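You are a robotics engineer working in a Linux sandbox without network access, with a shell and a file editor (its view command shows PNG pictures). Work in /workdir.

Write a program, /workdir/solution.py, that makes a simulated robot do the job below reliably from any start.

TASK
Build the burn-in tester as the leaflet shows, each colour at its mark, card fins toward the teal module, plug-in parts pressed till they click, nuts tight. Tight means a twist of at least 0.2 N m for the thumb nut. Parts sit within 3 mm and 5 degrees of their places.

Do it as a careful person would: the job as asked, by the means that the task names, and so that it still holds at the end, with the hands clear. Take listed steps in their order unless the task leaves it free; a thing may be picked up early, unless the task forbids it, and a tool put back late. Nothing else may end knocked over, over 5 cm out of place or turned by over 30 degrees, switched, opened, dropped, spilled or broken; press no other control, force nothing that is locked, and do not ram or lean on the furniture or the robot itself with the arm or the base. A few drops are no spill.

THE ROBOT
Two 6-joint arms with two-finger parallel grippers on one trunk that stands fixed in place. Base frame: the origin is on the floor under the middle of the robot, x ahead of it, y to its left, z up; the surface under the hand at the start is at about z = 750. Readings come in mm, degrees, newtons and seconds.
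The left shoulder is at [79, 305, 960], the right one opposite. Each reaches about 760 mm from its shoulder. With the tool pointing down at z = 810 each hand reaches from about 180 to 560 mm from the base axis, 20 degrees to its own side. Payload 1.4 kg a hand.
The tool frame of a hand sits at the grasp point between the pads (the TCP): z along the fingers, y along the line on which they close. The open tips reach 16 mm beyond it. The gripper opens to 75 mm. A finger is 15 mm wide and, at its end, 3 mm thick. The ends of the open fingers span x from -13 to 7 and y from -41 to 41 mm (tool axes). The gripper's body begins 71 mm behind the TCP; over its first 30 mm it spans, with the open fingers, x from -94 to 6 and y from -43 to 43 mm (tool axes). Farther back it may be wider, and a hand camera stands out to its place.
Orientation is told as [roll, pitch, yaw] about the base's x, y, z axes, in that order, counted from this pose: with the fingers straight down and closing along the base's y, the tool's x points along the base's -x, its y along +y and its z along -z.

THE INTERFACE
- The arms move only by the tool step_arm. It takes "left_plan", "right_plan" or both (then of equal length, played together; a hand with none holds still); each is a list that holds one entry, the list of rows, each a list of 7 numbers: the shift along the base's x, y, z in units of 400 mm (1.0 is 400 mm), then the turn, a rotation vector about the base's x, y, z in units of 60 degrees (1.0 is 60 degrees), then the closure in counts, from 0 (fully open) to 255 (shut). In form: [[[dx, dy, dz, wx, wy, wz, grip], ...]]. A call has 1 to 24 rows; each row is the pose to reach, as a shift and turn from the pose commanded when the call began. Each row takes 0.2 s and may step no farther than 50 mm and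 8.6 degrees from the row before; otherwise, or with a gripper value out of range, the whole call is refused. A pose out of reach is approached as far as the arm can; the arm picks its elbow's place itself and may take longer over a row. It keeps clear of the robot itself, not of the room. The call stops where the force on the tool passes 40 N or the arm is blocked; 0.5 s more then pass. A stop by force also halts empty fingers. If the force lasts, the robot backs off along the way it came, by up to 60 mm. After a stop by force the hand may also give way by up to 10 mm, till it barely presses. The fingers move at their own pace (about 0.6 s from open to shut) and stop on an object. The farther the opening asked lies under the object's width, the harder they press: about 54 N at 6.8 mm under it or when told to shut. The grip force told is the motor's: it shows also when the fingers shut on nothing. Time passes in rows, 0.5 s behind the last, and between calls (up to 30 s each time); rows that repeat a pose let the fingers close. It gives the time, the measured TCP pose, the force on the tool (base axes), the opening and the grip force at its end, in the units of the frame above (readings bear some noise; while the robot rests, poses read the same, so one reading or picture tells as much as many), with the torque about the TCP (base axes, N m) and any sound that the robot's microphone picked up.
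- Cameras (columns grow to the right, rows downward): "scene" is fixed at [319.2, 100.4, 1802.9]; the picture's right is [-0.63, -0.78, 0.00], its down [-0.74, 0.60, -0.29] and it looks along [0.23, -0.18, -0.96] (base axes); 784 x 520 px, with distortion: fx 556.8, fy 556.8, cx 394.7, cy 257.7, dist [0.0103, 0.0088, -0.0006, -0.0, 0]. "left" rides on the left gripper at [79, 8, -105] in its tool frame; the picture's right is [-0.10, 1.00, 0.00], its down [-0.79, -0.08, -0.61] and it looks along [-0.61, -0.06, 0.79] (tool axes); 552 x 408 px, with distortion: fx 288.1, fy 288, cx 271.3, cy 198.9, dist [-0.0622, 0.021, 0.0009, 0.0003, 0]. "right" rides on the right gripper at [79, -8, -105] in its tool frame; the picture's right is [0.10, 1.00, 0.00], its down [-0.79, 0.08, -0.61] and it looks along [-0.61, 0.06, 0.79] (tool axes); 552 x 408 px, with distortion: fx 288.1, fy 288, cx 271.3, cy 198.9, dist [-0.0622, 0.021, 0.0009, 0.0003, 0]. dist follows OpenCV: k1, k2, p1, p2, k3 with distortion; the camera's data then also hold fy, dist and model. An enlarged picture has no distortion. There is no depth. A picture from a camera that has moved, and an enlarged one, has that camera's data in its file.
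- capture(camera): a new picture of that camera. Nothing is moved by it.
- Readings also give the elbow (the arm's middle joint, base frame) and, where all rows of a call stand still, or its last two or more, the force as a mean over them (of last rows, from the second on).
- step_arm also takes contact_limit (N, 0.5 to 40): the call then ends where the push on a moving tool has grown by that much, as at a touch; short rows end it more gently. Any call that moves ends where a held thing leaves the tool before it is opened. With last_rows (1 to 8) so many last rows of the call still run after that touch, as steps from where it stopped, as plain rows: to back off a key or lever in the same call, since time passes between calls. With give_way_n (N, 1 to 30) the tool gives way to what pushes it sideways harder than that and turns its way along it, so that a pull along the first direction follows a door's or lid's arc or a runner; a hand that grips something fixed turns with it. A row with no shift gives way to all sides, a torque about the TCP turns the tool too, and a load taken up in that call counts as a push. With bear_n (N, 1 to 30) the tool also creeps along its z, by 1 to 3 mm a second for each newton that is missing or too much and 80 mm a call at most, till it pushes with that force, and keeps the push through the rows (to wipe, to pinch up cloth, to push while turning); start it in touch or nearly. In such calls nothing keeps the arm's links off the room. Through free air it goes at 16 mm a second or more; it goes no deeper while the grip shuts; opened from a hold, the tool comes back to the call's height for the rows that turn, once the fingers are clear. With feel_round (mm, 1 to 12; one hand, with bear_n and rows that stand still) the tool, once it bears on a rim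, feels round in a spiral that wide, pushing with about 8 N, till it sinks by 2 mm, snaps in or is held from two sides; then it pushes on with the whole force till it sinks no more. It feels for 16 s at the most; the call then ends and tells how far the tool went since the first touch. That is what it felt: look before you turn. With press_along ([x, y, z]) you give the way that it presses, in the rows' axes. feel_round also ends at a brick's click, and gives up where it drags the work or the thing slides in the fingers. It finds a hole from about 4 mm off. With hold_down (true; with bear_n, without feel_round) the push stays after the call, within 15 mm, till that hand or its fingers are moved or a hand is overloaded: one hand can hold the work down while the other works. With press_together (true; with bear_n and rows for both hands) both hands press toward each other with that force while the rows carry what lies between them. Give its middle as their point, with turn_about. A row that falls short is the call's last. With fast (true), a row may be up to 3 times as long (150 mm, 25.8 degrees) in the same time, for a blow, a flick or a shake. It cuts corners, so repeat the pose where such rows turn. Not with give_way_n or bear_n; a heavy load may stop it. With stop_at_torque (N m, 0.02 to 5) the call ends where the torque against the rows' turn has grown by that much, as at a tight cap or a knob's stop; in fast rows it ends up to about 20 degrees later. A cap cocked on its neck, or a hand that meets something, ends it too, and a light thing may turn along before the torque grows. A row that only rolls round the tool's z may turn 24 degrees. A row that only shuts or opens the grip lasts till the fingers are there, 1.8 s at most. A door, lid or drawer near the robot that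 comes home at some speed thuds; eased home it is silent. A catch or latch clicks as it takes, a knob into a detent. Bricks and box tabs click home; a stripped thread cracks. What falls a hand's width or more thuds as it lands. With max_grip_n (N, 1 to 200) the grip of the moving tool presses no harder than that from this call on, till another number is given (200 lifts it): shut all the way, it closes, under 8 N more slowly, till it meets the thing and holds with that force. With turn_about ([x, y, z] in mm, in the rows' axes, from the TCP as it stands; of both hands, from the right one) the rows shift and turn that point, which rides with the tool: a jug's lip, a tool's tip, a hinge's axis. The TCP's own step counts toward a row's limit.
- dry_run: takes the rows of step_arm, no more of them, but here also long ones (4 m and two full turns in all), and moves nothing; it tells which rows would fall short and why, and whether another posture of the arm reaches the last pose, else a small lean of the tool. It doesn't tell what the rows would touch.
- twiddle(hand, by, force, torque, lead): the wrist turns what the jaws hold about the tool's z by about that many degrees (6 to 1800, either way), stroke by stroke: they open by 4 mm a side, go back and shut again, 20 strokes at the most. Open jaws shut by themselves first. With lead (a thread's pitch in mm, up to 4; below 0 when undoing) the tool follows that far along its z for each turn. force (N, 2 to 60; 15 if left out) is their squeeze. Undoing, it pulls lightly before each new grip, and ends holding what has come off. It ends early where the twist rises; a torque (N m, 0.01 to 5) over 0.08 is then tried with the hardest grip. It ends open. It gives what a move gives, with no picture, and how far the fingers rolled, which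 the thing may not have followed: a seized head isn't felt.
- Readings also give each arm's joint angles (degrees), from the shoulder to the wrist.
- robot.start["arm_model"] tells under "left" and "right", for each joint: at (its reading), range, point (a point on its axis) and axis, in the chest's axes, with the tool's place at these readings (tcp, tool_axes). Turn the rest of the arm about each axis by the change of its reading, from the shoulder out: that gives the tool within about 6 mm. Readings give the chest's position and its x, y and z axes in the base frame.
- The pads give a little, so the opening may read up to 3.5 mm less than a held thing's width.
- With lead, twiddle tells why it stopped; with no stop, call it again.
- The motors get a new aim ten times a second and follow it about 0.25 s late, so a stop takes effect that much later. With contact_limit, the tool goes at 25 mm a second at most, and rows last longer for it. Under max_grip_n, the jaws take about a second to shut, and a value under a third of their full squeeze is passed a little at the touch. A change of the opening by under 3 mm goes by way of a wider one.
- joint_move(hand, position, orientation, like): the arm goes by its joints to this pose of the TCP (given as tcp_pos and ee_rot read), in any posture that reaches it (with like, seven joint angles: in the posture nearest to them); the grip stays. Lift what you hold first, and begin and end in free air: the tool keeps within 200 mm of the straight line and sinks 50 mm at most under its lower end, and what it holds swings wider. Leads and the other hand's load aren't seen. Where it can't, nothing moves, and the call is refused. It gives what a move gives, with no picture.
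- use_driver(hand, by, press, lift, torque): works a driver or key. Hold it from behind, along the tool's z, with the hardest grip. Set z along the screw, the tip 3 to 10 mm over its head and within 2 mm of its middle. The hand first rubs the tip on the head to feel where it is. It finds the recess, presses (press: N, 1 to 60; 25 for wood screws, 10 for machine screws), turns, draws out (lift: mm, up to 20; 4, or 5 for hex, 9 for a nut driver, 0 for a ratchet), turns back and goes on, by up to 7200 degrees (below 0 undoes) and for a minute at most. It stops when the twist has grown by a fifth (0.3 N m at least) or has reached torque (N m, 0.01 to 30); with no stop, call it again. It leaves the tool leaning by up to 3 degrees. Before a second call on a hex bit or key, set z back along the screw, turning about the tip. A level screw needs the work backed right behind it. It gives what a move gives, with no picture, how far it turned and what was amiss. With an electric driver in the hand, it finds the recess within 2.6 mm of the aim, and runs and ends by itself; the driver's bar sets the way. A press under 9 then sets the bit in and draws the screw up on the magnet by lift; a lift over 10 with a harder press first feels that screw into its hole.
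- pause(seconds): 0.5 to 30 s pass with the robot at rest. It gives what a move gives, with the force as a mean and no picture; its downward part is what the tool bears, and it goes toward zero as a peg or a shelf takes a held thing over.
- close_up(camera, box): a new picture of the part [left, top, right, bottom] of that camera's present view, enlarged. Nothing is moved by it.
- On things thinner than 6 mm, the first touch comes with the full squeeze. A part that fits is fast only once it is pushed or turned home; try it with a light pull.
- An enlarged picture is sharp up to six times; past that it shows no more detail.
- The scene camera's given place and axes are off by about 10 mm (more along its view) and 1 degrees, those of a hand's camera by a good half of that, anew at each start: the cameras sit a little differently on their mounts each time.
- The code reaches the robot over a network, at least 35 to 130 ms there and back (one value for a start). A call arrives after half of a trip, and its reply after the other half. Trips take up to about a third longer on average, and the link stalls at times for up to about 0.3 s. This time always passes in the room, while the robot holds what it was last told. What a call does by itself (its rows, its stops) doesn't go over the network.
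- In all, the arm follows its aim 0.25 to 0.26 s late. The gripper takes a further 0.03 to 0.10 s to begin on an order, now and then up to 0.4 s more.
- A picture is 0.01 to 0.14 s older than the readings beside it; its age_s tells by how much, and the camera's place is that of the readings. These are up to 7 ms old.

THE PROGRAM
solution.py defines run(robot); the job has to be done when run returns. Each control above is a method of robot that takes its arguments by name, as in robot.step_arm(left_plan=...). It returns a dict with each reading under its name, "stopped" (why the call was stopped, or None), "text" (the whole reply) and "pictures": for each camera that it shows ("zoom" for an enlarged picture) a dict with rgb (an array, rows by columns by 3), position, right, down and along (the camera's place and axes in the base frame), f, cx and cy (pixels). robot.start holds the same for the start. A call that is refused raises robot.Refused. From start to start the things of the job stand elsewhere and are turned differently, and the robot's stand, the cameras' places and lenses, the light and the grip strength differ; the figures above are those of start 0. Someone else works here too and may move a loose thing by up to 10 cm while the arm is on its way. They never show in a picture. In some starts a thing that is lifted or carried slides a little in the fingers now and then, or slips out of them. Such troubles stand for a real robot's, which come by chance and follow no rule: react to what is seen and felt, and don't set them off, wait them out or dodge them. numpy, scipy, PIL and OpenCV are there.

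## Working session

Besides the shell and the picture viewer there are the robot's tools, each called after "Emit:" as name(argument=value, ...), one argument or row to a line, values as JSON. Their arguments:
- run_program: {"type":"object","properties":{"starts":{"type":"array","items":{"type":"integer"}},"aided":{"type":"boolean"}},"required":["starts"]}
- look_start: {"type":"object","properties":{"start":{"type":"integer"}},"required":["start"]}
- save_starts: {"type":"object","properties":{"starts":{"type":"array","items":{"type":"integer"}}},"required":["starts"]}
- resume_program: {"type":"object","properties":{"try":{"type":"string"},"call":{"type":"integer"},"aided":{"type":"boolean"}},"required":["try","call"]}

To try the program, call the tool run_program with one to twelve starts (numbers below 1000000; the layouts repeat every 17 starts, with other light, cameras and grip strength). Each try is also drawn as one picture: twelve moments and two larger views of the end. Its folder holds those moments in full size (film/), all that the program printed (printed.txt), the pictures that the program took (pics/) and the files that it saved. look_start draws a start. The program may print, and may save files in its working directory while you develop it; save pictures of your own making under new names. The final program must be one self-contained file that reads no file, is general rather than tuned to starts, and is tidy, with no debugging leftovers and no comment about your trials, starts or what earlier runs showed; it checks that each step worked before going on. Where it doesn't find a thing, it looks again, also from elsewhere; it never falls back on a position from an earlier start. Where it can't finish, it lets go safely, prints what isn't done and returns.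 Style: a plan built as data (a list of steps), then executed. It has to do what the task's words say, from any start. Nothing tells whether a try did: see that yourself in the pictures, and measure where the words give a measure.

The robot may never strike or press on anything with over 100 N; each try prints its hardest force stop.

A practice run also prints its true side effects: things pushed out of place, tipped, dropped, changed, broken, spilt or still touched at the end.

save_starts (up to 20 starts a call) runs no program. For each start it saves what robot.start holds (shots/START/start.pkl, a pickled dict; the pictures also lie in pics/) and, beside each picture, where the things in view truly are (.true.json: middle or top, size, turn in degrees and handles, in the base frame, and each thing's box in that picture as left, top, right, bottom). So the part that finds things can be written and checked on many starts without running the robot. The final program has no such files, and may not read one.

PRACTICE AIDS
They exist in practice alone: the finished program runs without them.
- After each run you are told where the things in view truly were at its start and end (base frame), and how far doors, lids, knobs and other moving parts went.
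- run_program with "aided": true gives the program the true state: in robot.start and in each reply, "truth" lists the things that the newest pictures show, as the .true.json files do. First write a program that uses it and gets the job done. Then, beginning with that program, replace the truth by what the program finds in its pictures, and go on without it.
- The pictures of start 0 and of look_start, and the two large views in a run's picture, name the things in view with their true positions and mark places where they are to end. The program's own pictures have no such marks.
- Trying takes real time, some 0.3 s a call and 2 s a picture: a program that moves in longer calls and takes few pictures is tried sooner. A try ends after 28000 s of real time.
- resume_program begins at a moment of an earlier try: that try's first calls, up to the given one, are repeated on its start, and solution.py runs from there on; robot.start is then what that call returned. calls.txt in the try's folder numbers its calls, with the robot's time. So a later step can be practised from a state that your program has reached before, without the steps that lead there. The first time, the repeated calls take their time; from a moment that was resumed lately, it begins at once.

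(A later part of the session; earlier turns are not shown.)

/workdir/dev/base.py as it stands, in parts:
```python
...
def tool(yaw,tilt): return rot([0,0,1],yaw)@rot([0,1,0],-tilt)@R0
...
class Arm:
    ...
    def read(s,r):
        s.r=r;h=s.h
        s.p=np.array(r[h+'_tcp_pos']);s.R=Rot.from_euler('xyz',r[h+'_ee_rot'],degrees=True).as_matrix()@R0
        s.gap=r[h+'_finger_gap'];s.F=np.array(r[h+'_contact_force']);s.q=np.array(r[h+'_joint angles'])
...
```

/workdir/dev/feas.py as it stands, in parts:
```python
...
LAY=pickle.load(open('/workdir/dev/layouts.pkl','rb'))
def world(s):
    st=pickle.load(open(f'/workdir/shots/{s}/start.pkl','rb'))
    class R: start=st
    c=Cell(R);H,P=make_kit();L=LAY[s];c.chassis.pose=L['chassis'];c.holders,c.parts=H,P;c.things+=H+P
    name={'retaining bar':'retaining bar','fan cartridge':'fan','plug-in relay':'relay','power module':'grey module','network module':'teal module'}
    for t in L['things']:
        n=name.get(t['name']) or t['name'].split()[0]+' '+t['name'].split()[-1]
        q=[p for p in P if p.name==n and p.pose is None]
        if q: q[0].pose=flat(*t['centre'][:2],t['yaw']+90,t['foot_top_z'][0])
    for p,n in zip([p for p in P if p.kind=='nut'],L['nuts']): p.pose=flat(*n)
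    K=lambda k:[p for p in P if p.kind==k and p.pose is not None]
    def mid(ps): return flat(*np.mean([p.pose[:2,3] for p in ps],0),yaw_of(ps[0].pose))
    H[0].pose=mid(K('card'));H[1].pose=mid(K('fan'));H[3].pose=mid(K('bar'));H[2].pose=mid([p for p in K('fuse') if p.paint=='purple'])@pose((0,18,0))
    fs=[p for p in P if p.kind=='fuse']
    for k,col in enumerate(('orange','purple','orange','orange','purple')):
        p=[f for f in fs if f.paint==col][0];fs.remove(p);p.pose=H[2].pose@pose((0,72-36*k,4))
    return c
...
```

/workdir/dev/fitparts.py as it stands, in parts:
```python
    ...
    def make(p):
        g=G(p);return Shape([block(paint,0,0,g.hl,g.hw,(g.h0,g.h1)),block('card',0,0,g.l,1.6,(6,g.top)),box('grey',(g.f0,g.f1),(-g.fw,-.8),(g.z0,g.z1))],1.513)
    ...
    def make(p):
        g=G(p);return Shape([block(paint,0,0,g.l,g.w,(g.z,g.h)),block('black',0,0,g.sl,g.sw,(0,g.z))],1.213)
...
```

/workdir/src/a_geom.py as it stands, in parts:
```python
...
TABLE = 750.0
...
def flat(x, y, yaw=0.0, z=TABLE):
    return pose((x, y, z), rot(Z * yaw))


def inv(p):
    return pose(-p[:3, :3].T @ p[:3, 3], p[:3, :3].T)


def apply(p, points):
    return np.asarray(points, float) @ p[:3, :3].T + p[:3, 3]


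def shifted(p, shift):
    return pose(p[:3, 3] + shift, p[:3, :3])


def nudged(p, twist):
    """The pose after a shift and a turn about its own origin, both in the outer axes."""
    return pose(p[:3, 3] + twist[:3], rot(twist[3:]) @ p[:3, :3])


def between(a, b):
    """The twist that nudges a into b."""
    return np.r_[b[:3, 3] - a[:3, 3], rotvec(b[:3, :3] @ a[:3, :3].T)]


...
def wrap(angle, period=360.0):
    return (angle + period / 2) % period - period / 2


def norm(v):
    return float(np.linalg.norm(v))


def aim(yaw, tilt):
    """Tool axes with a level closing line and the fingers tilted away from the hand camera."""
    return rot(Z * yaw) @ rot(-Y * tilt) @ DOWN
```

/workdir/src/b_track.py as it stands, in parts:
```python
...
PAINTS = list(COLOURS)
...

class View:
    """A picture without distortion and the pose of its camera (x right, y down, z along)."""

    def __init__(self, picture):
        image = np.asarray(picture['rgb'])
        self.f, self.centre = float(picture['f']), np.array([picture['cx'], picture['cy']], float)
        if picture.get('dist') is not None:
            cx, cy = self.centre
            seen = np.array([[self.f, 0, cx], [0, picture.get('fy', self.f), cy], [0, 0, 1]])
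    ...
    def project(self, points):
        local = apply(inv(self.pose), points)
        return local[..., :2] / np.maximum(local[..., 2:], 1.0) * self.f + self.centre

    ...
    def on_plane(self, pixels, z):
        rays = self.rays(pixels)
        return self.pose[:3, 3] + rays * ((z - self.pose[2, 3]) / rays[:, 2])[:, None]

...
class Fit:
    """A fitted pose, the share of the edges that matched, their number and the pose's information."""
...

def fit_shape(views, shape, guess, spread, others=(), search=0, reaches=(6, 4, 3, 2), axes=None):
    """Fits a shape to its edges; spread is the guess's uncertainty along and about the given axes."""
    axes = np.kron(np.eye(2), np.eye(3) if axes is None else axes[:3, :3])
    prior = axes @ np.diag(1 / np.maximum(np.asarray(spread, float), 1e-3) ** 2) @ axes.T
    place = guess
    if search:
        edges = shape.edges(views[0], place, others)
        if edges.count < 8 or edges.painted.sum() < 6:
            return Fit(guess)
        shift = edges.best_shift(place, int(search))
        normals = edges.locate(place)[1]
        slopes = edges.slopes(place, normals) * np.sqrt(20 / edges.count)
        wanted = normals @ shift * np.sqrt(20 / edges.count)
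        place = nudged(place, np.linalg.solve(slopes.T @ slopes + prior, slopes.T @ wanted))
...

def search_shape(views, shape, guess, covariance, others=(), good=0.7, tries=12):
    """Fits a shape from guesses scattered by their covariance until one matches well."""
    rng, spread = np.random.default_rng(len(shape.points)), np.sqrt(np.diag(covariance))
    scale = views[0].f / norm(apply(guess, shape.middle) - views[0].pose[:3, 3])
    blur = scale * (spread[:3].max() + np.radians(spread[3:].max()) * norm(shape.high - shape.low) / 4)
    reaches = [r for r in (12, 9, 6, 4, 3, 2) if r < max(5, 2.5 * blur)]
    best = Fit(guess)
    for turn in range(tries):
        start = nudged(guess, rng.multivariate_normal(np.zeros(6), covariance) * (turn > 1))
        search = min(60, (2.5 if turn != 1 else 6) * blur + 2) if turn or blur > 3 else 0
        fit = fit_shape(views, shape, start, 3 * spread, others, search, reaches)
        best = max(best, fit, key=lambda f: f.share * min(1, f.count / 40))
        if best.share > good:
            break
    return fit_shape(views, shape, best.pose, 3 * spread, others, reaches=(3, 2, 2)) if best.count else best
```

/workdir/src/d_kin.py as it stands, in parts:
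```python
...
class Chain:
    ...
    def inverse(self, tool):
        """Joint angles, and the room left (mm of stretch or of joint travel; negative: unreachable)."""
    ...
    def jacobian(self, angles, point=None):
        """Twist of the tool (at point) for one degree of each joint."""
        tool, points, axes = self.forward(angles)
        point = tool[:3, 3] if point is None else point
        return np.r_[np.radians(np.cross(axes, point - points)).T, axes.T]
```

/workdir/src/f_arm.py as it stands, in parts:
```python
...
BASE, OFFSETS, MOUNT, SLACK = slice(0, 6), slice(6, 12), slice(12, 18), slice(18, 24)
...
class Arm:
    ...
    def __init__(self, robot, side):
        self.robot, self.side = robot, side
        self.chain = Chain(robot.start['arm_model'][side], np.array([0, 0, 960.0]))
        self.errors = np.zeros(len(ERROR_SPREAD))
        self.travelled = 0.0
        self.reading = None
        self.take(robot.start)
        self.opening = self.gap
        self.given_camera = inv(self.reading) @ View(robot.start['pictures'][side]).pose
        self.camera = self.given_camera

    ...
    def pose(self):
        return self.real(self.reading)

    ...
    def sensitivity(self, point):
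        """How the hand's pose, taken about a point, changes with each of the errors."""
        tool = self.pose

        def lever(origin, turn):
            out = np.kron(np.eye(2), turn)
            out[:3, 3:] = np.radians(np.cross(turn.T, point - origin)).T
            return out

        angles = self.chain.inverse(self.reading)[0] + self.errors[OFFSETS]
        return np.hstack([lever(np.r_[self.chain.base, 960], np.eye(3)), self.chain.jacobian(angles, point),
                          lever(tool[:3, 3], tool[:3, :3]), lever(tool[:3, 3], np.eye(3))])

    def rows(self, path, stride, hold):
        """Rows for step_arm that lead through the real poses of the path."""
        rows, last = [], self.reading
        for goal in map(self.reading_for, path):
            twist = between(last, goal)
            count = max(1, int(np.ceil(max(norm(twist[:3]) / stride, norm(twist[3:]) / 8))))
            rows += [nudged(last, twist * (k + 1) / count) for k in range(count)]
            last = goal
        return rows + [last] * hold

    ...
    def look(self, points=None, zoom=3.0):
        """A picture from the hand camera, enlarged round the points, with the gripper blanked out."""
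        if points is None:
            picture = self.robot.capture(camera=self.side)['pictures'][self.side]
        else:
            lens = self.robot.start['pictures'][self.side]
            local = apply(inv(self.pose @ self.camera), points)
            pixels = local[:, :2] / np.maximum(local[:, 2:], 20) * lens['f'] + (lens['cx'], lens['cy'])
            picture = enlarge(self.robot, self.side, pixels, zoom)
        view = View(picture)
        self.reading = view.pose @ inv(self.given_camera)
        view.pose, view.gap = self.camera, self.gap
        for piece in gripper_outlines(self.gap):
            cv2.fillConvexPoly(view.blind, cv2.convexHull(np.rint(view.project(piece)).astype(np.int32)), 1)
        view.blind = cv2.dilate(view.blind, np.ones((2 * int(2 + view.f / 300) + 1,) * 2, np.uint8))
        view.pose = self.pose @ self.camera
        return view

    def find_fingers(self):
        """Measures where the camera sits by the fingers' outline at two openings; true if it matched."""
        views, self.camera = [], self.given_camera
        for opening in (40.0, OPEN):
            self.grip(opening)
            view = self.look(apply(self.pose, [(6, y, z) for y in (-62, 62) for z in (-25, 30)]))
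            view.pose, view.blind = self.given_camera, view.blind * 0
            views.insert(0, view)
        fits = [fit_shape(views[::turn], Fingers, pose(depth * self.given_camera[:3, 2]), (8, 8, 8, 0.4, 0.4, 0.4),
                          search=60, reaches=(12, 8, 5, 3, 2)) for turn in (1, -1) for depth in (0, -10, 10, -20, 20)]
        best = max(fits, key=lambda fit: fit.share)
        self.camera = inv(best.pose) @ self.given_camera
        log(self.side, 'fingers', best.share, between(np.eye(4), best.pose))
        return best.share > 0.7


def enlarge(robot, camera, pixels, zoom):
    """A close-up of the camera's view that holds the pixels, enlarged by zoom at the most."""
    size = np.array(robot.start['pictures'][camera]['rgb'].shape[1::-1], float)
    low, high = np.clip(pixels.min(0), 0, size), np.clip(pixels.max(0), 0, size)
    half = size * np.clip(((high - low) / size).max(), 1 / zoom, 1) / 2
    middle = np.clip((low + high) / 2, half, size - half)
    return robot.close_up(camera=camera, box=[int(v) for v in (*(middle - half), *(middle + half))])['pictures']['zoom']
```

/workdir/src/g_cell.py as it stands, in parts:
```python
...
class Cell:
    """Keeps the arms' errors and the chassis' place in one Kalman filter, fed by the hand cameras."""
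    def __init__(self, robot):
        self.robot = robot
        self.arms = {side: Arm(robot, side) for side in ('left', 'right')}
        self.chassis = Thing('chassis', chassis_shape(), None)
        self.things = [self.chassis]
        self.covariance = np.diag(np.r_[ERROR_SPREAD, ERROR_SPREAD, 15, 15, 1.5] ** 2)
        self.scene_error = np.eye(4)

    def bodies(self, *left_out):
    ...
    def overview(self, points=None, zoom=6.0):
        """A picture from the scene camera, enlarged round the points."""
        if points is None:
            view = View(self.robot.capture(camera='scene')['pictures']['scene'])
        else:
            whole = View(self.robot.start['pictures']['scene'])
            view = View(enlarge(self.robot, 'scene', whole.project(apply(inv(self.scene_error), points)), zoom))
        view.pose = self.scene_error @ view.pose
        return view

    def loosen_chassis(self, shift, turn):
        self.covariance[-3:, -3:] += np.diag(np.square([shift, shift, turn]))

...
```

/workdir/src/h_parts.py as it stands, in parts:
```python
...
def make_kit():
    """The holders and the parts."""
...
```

```bash
cd /workdir
python3 - <<'E'
p='src/a_geom.py';s=open(p).read()
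s=s.replace('''def aim(yaw''','''def lever(axes, point):
    """The twist about a point that unit shifts along and turns about the axes of a pose make."""
    out = np.kron(np.eye(2), axes[:3, :3])
    out[:3, 3:] = np.radians(np.cross(axes[:3, :3].T, point - axes[:3, 3])).T
    return out


def scatter(spread, place=None, axes=None):
    """The covariance of a pose that is uncertain by spread along and about its own or the given axes."""
    root = np.diag(np.maximum(spread, 0.01))
    if place is not None:
        root = lever(place if axes is None else axes, place[:3, 3]) @ root
    return root @ root.T


def aim(yaw''')
open(p,'w').write(s)
p='src/b_track.py';s=open(p).read()
a=s.index('def fit_shape');b=s.index('    place = guess\n')
s=s[:a]+'''def fit_shape(views, shape, guess, covariance, others=(), search=0, reaches=(6, 4, 3, 2), start=None):
    """Fits a shape to its edges in the views, held to the guess by its covariance."""
    prior = np.linalg.inv(covariance)
    place = guess if start is None else start
'''+s[b+len('    place = guess\n'):]
a=s.index('def search_shape')
s=s[:a]+'''def search_shape(views, shape, guess, covariance, others=(), good=0.7, tries=12):
    """Fits a shape from starts scattered round the guess until one matches well."""
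    rng, spread = np.random.default_rng(len(shape.points)), np.sqrt(np.diag(covariance))
    scale = views[0].f / norm(apply(guess, shape.middle) - views[0].pose[:3, 3])
    blur = scale * (spread[:3].max() + np.radians(spread[3:].max()) * norm(shape.high - shape.low) / 4)
    reaches = [r for r in (12, 9, 6, 4, 3, 2) if r < max(5, 2.5 * blur)]
    best = Fit(guess)
    for turn in range(tries):
        start = nudged(guess, rng.multivariate_normal(np.zeros(6), covariance) * (turn > 1))
        search = min(70, (2.5 if turn != 1 else 6) * blur + 2) if turn or blur > 3 else 0
        fit = fit_shape(views, shape, guess, 4 * covariance, others, search, reaches, start)
        best = max(best, fit, key=lambda f: f.share * min(1, f.count / 40))
        if best.share > good:
            break
    return fit_shape(views, shape, guess, 4 * covariance, others, 0, (3, 2, 2), best.pose) if best.count else best
'''
s=s.replace('''class View:''','''def lens_of(picture):
    return {**picture, 'rgb': np.zeros_like(picture['rgb']), 'dist': None}


class View:''') if 0 else s
open(p,'w').write(s)
p='src/f_arm.py';s=open(p).read()
s=s.replace("        self.given_camera = inv(self.reading) @ View(robot.start['pictures'][side]).pose\n","        self.lens = View(robot.start['pictures'][side])\n        self.given_camera = inv(self.reading) @ self.lens.pose\n")
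a=s.index("        tool = self.pose\n\n        def lever");b=s.index("    def rows(")
s=s[:a]+'''        tool, angles = self.pose, self.chain.inverse(self.reading)[0] + self.errors[OFFSETS]
        return np.hstack([lever(pose((*self.chain.base, 960)), point), self.chain.jacobian(angles, point),
                          lever(tool, point), lever(pose(tool[:3, 3]), point)])

'''+s[b:]
a=s.index("            lens = self.robot.start");b=s.index("        view = View(picture)")
s=s[:a]+'''            self.lens.pose = self.pose @ self.camera
            picture = enlarge(self.robot, self.side, self.lens, points, zoom)
'''+s[b:]
s=s.replace('''fit_shape(views[::turn], Fingers, pose(depth * self.given_camera[:3, 2]), (8, 8, 8, 0.4, 0.4, 0.4),
                          search=60, reaches=(12, 8, 5, 3, 2)) for turn in (1, -1) for depth in (0, -10, 10, -20, 20)]''','''fit_shape(views[::turn], Fingers, np.eye(4), scatter((10, 10, 10, 0.4, 0.3, 0.4)), (), 60, (12, 8, 5, 3, 2),
                          pose(depth * self.given_camera[:3, 2])) for turn in (1, -1) for depth in (0, -10, 10, -20, 20)]''')
a=s.index("def enlarge(");b=s.index("    low, high = np.clip(pixels")
s=s[:a]+'''def enlarge(robot, camera, whole, points, zoom):
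    """A close-up of the camera's whole view that holds the points, enlarged by zoom at the most."""
    size, pixels = whole.size, whole.project(points)
'''+s[b:]
open(p,'w').write(s)
p='src/g_cell.py';s=open(p).read()
s=s.replace("        self.things = [self.chassis]\n","        self.holders, self.parts = make_kit()\n        self.things = [self.chassis, *self.holders, *self.parts]\n")
s=s.replace("        self.scene_error = np.eye(4)\n","        self.scene = View(robot.start['pictures']['scene'])\n")
a=s.index("        if points is None:\n            view = View(self.robot.capture(camera='scene')");b=s.index("    def loosen_chassis")
s=s[:a]+'''        view = View(self.robot.capture(camera='scene')['pictures']['scene'] if points is None
                    else enlarge(self.robot, 'scene', self.scene, points, zoom))
        view.pose = self.scene.pose @ inv(self.given_scene) @ view.pose
        return view

'''+s[b:]
s=s.replace("        self.scene = View(robot.start['pictures']['scene'])\n","        self.scene = View(robot.start['pictures']['scene'])\n        self.given_scene = self.scene.pose\n")
open(p,'w').write(s)
p='dev/feas.py';s=open(p).read()
s=s.replace("c=Cell(R);H,P=make_kit();L=LAY[s];c.chassis.pose=L['chassis'];c.holders,c.parts=H,P;c.things+=H+P","c=Cell(R);H,P=c.holders,c.parts;L=LAY[s];c.chassis.pose=L['chassis']")
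open(p,'w').write(s)
E
cat > src/j_survey.py <<'E'


# ---------------------------------------------------------------- finding things on the table

BENCH = np.array([(250, -585), (830, 375)])
LOOKS = {'pcb': 'pcb', 'black': 'dark', 'card': 'dark', 'teal': 'teal', 'grey': 'grey', 'steel': 'grey',
         'blue': 'blue', 'brass': 'brass', 'purple': 'purple', 'red': 'red'}


def colour_maps(view):
    """For each way that a thing can look, how much each pixel of the view looks that way."""
    hue, saturation, value = np.moveaxis(cv2.cvtColor(view.smooth / 255, cv2.COLOR_RGB2HSV), 2, 0)

    def ramp(values, zero, one):
        return np.clip((values - zero) / (one - zero), 0, 1)

    def near(wanted, width):
        return ramp(np.abs(wrap(hue - wanted)), 1.5 * width, width)

    wooden = (near(42, 18) > 0.5) & (saturation > 0.1) & (value > 0.35)
    tint, light = (np.median(channel[wooden]) if wooden.any() else 1.0 for channel in (saturation, value))
    vivid, bright = ramp(saturation, 0.28, 0.45) * ramp(value, 0.1, 0.2), value / light
    maps = {'pcb': near(140, 22) * vivid, 'teal': near(180, 13) * vivid, 'blue': near(225, 14) * ramp(saturation, 0.4, 0.55),
            'purple': near(276, 24) * ramp(saturation, 0.15, 0.35) * ramp(bright, 0.3, 0.45),
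            'red': near(355, 12) * ramp(saturation, 0.2, 0.35) * ramp(bright, 0.4, 0.6),
            'dark': ramp(bright, 0.6, 0.45) * ramp(saturation * bright, 0.22, 0.14),
            'grey': np.maximum(near(215, 50), ramp(saturation, 0.12, 0.06)) * ramp(saturation, 0.38, 0.28) * ramp(bright, 0.35, 0.5),
            'brass': near(42, 12) * ramp(saturation, tint + 0.1, tint + 0.2) * ramp(bright, 1.0, 0.85)}
    maps['wood'] = near(42, 18) * ramp(saturation, 0.04, 0.1) * ramp(bright, 0.45, 0.65) * (1 - maps['brass'])
    return {name: m.astype(np.float32) for name, m in maps.items()}


def paint_over(view, bodies, corner, size):
    """Which paint (1 + its index) covers each pixel of a window of the view."""
    canvas, solids = np.zeros(size[::-1], np.uint8), []
    ring = np.array([(np.cos(a), np.sin(a), z) for a in np.arange(12) * np.pi / 6 for z in (-1, 1)])
    for shape, place in bodies:
        for lo, hi, axis, paint in zip(shape.lo, shape.hi, shape.axis, shape.paint):
            points = apply(place, (lo + hi) / 2 + (ring if axis == 2 else CUBE) * (hi - lo) / 2)
            solids.append((points[:, 2].max(), paint, points))
    for _, paint, points in sorted(solids, key=lambda solid: solid[0]):
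        outline = cv2.convexHull(np.rint(8 * (view.project(points) - corner)).astype(np.int32))
        cv2.fillConvexPoly(canvas, outline, int(paint) + 1, shift=3)
    return canvas


def match_colours(view, maps, bodies, place, slack):
    """Slides the bodies (given in the frame of place) by up to slack mm to where the colours suit them best."""
    placed = [(shape, place @ offset) for shape, offset in bodies]
    pixels = view.project(np.concatenate([apply(p, shape.corners) for shape, p in placed]))
    scale = view.f / norm(place[:3, 3] - view.pose[:3, 3])
    rim, slack = int(6 * scale) + 1, int(slack * scale) + 1
    corner = pixels.min(0).astype(int) - rim
    size = np.minimum(pixels.max(0).astype(int) + rim + 1 - corner, 2 * view.size)
    canvas = paint_over(view, placed, corner, size)
    halo = cv2.dilate(canvas, np.ones((2 * rim - 1,) * 2, np.uint8)) > 0
    halo &= canvas == 0
    weights = {'wood': 0.4 * halo / max(halo.sum(), 1)}
    for index in np.unique(canvas[canvas > 0]):
        look = LOOKS.get(PAINTS[index - 1])
        if look:
            weights[look] = weights.get(look, 0) + (canvas == index)
    total = sum(np.sqrt(w.sum()) for look, w in weights.items() if look != 'wood') + 1e-6
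    score = 0
    for look, weight in weights.items():
        if look != 'wood':
            weight = np.sqrt(weight.sum()) / total * (weight / weight.sum() - 0.5 * halo / max(halo.sum(), 1))
        window = cv2.warpAffine(maps[look], np.c_[np.eye(2), slack - corner], tuple(map(int, size + 2 * slack)))
        score = score + cv2.matchTemplate(window, weight.astype(np.float32), cv2.TM_CCORR)
    _, best, _, spot = cv2.minMaxLoc(score)
    middle = apply(placed[0][1], placed[0][0].middle)
    return best / 1.4, shifted(place, view.on_plane(view.project(middle) + spot - slack, middle[2])[0] - middle)


def seeds(view, image, width, height, count):
    """Places on the bench where an area of that width shows most in the image."""
    scale = view.f / (view.pose[2, 3] - TABLE)
    image, found = cv2.GaussianBlur(image, (0, 0), max(0.8, width * scale / 3)), []
    for _ in range(4 * count):
        _, peak, _, spot = cv2.minMaxLoc(image)
        if peak < 0.04 or len(found) == count:
            break
        cv2.circle(image, spot, int(max(width, 25) * scale), 0, -1)
        place = view.on_plane(np.array(spot, float), TABLE + height)[0, :2]
        if np.all((place > BENCH[0]) & (place < BENCH[1])):
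            found.append(place)
    return found


class Group:
    """Things that are looked for together: a loose part, or a holder with what stands in it."""

    def __init__(self, lead, members, look, width, height, slack):
        self.lead, self.members = lead, members
        self.look, self.width, self.height, self.slack = look, width, height, slack

    def bodies(self):
        return [(self.lead.shape, np.eye(4))] + [(part.shape, offset) for part, offset in self.members]

    def place(self, place):
        self.lead.pose = place
        for part, offset in self.members:
            part.pose = place @ offset

    def search(self, view, maps, count=4):
        """The best colour match over the bench."""
        yaws = (0,) if self.look == 'brass' else range(-84, 90, 12)
        return max((match_colours(view, maps, self.bodies(), flat(*spot, yaw), self.slack)
                    for spot in seeds(view, maps[self.look], self.width, self.height, count) for yaw in yaws),
                   key=lambda match: match[0], default=(0, None))

    def erase(self, view, maps):
        covered = paint_over(view, [(shape, self.lead.pose @ p) for shape, p in self.bodies()], (0, 0), view.size)
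        covered = cv2.dilate(covered, np.ones((3, 3), np.uint8)) > 0
        for look, image in maps.items():
            image[covered] = 0.7 * (look == 'wood')
E
sed -i 's/^DOWN = .*/&\nCUBE = np.mgrid[-1:2:2, -1:2:2, -1:2:2].reshape(3, -1).T/' src/a_geom.py
cd dev && cat > sv1.py <<'E'
from feas import *
def groups(c):
    K=lambda k:[p for p in c.parts if p.kind==k];rack,tray,strip,rest=c.holders
    cs=[p for n in('green','orange','red','white','yellow') for p in K('card') if p.paint==n];fs=K('fuse');fs=[fs[i] for i in(1,0,2,4,3)]
    G=[Group(c.chassis,[],'pcb',150,14,60),Group(rack,[(p,pose((0,64-32*k,4))) for k,p in enumerate(cs)],'red',14,68,20),
       Group(strip,[(p,pose((0,72-36*k,4))) for k,p in enumerate(fs)],'purple',8,20,80),
       Group(rest,[(K('bar')[0],pose((0,0,12)))],'grey',22,20,80),Group(tray,[(p,pose((0,y,4))) for p,y in zip(K('fan'),(48,-48))],'dark',45,30,70)]
    return G+[Group(p,[],LOOKS[p.paint],24,p.shape.high[2]-5,14) for k in('module','relay','nut') for p in K(k)]
if __name__=='__main__':
  for s in range(17):
    c=world(s);v=c.scene;v.pose=LAY[s]['camera'];t=time.time();maps=colour_maps(v);out=[];true={t:t.pose for t in c.things}
    for g in groups(c):
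        sc,p=g.search(v,maps)
        if p is None: out.append('%s:none'%g.lead.name[:4]);continue
        e=min((between(true[t],p) for t in c.things if t.name==g.lead.name),key=lambda e:norm(e[:2]))
        out.append('%.2f/%d/%d'%(sc,norm(e[:2]),wrap(e[5],180)));g.place(p);g.erase(v,maps)
    print(s,' '.join('%-11s'%o for o in out),'%.1fs'%(time.time()-t))
E
python3 sv1.py
```

```text
0 0.78/1/0    0.83/1/0    0.58/0/-5   0.38/482/5  fan :none   grey:none   0.72/0/-2   0.66/2/-1   0.63/1/1    0.89/0/0    0.86/1/0    2.3s
1 0.69/2/0    0.76/2/4    0.76/2/2    bar :none   fan :none   grey:none   0.71/1/-2   rela:none   rela:none   0.88/2/0    0.87/0/0    1.4s
2 0.77/1/0    0.79/1/5    0.76/2/-1   bar :none   fan :none   grey:none   0.71/1/0    0.59/1/1    0.57/1/4    0.89/2/0    0.89/1/0    1.8s
3 0.71/3/0    0.79/2/7    0.74/0/1    bar :none   fan :none   grey:none   0.67/1/0    0.72/2/-5   0.71/1/9    0.88/3/0    0.87/2/0    2.4s
4 0.71/2/0    0.75/0/4    0.81/0/0    bar :none   fan :none   grey:none   0.75/1/-4   0.65/1/16   rela:none   0.88/1/0    0.86/1/0    2.3s
5 0.74/4/0    0.79/0/-1   0.80/1/-1   0.55/418/-80 fan :none   grey:none   0.71/1/4    rela:none   rela:none   0.87/1/0    0.85/0/0    2.2s
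6 0.49/24/0   0.79/0/-1   0.77/1/0    0.45/499/-86 fan :none   0.46/394/-87 0.71/0/0    0.53/2/16   0.51/4/15   0.85/0/0    0.84/0/0    2.0s
7 0.74/4/0    0.75/1/5    0.68/1/-3   bar :none   fan :none   grey:none   0.72/1/-3   rela:none   rela:none   0.87/0/0    0.84/1/0    2.0s
8 0.62/7/0    0.80/2/2    0.60/3/6    bar :none   fan :none   grey:none   0.76/1/-4   0.71/1/-10  0.68/0/-4   0.89/0/0    0.85/1/0    2.3s
9 0.83/3/0    0.78/2/3    0.60/2/4    0.38/383/-64 0.56/692/-83 0.49/321/29 0.76/0/-5   0.70/2/7    0.69/2/-3   0.90/0/0    0.89/0/0    2.9s
10 0.73/2/0    0.85/1/-1   0.50/3/4    bar :none   fan :none   grey:none   0.69/0/0    rela:none   rela:none   0.88/2/0    0.87/1/0    2.4s
11 0.72/4/0    0.80/1/4    0.75/2/-1   bar :none   fan :none   grey:none   0.70/1/5    0.70/0/-3   0.69/2/11   0.87/6/0    0.85/5/0    2.1s
12 0.71/4/0    0.73/2/-4   0.75/2/-2   bar :none   fan :none   grey:none   0.76/1/4    rela:none   rela:none   0.89/0/0    0.89/1/0    1.8s
13 0.48/24/0   0.73/2/-4   0.58/0/-5   0.52/471/-82 fan :none   0.54/352/-2 0.73/2/10   0.63/2/5    0.58/1/-2   0.92/0/0    0.90/1/0    3.5s
14 0.65/5/0    0.79/0/1    0.57/0/-4   bar :none   fan :none   grey:none   0.70/1/3    rela:none   rela:none   0.92/0/0    0.87/2/0    1.7s
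15 0.73/2/0    0.82/1/-4   0.51/3/5    bar :none   fan :none   grey:none   0.69/2/-1   0.56/0/14   0.53/0/1    0.86/0/0    0.82/2/0    1.8s
16 0.66/3/0    0.79/0/-4   0.67/1/-5   bar :none   fan :none   grey:none   0.71/1/0    0.59/1/-2   0.57/1/-5   0.90/1/0    0.89/0/0    1.5s
```

```bash
cd /workdir; ls; ls src dev; wc -l src/*.py dev/*.py
```

```text
dev
pics
runs
shots
solution.py
src
start0
dev:
__pycache__
base.py
board.pkl
boardpar.pkl
cal1.pkl
cal1.py
cal2.py
cal3.py
cal4.py
devlog.py
e1.py
e2.py
e3.py
e4.py
feas.py
fing.py
fing2.py
fitboard.py
fitboard2.py
fitparts.py
kin.py
layouts.pkl
lib.py
mont.py
rect.py
st1.py
sv1.py
t1.py
t2.py
t3.py
tri.py
v1.py
v2.py
v3.py
x0.py

src:
a_geom.py
b_track.py
c_models.py
d_kin.py
e_hand.py
f_arm.py
g_cell.py
h_parts.py
i_plan.py
j_survey.py
    95 src/a_geom.py
   331 src/b_track.py
    92 src/c_models.py
    79 src/d_kin.py
    78 src/e_hand.py
   153 src/f_arm.py
    82 src/g_cell.py
    45 src/h_parts.py
    63 src/i_plan.py
   116 src/j_survey.py
    28 dev/base.py
    25 dev/cal1.py
    24 dev/cal2.py
    23 dev/cal3.py
    28 dev/cal4.py
    11 dev/devlog.py
    25 dev/e1.py
    26 dev/e2.py
    38 dev/e3.py
    36 dev/e4.py
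    32 dev/feas.py
    30 dev/fing.py
    61 dev/fing2.py
    42 dev/fitboard.py
    10 dev/fitboard2.py
    62 dev/fitparts.py
    46 dev/kin.py
    85 dev/lib.py
    15 dev/mont.py
    12 dev/rect.py
    30 dev/st1.py
    17 dev/sv1.py
    17 dev/t1.py
    10 dev/t2.py
    22 dev/t3.py
    38 dev/tri.py
     5 dev/v1.py
     3 dev/v2.py
    15 dev/v3.py
    43 dev/x0.py
  1993 total
```

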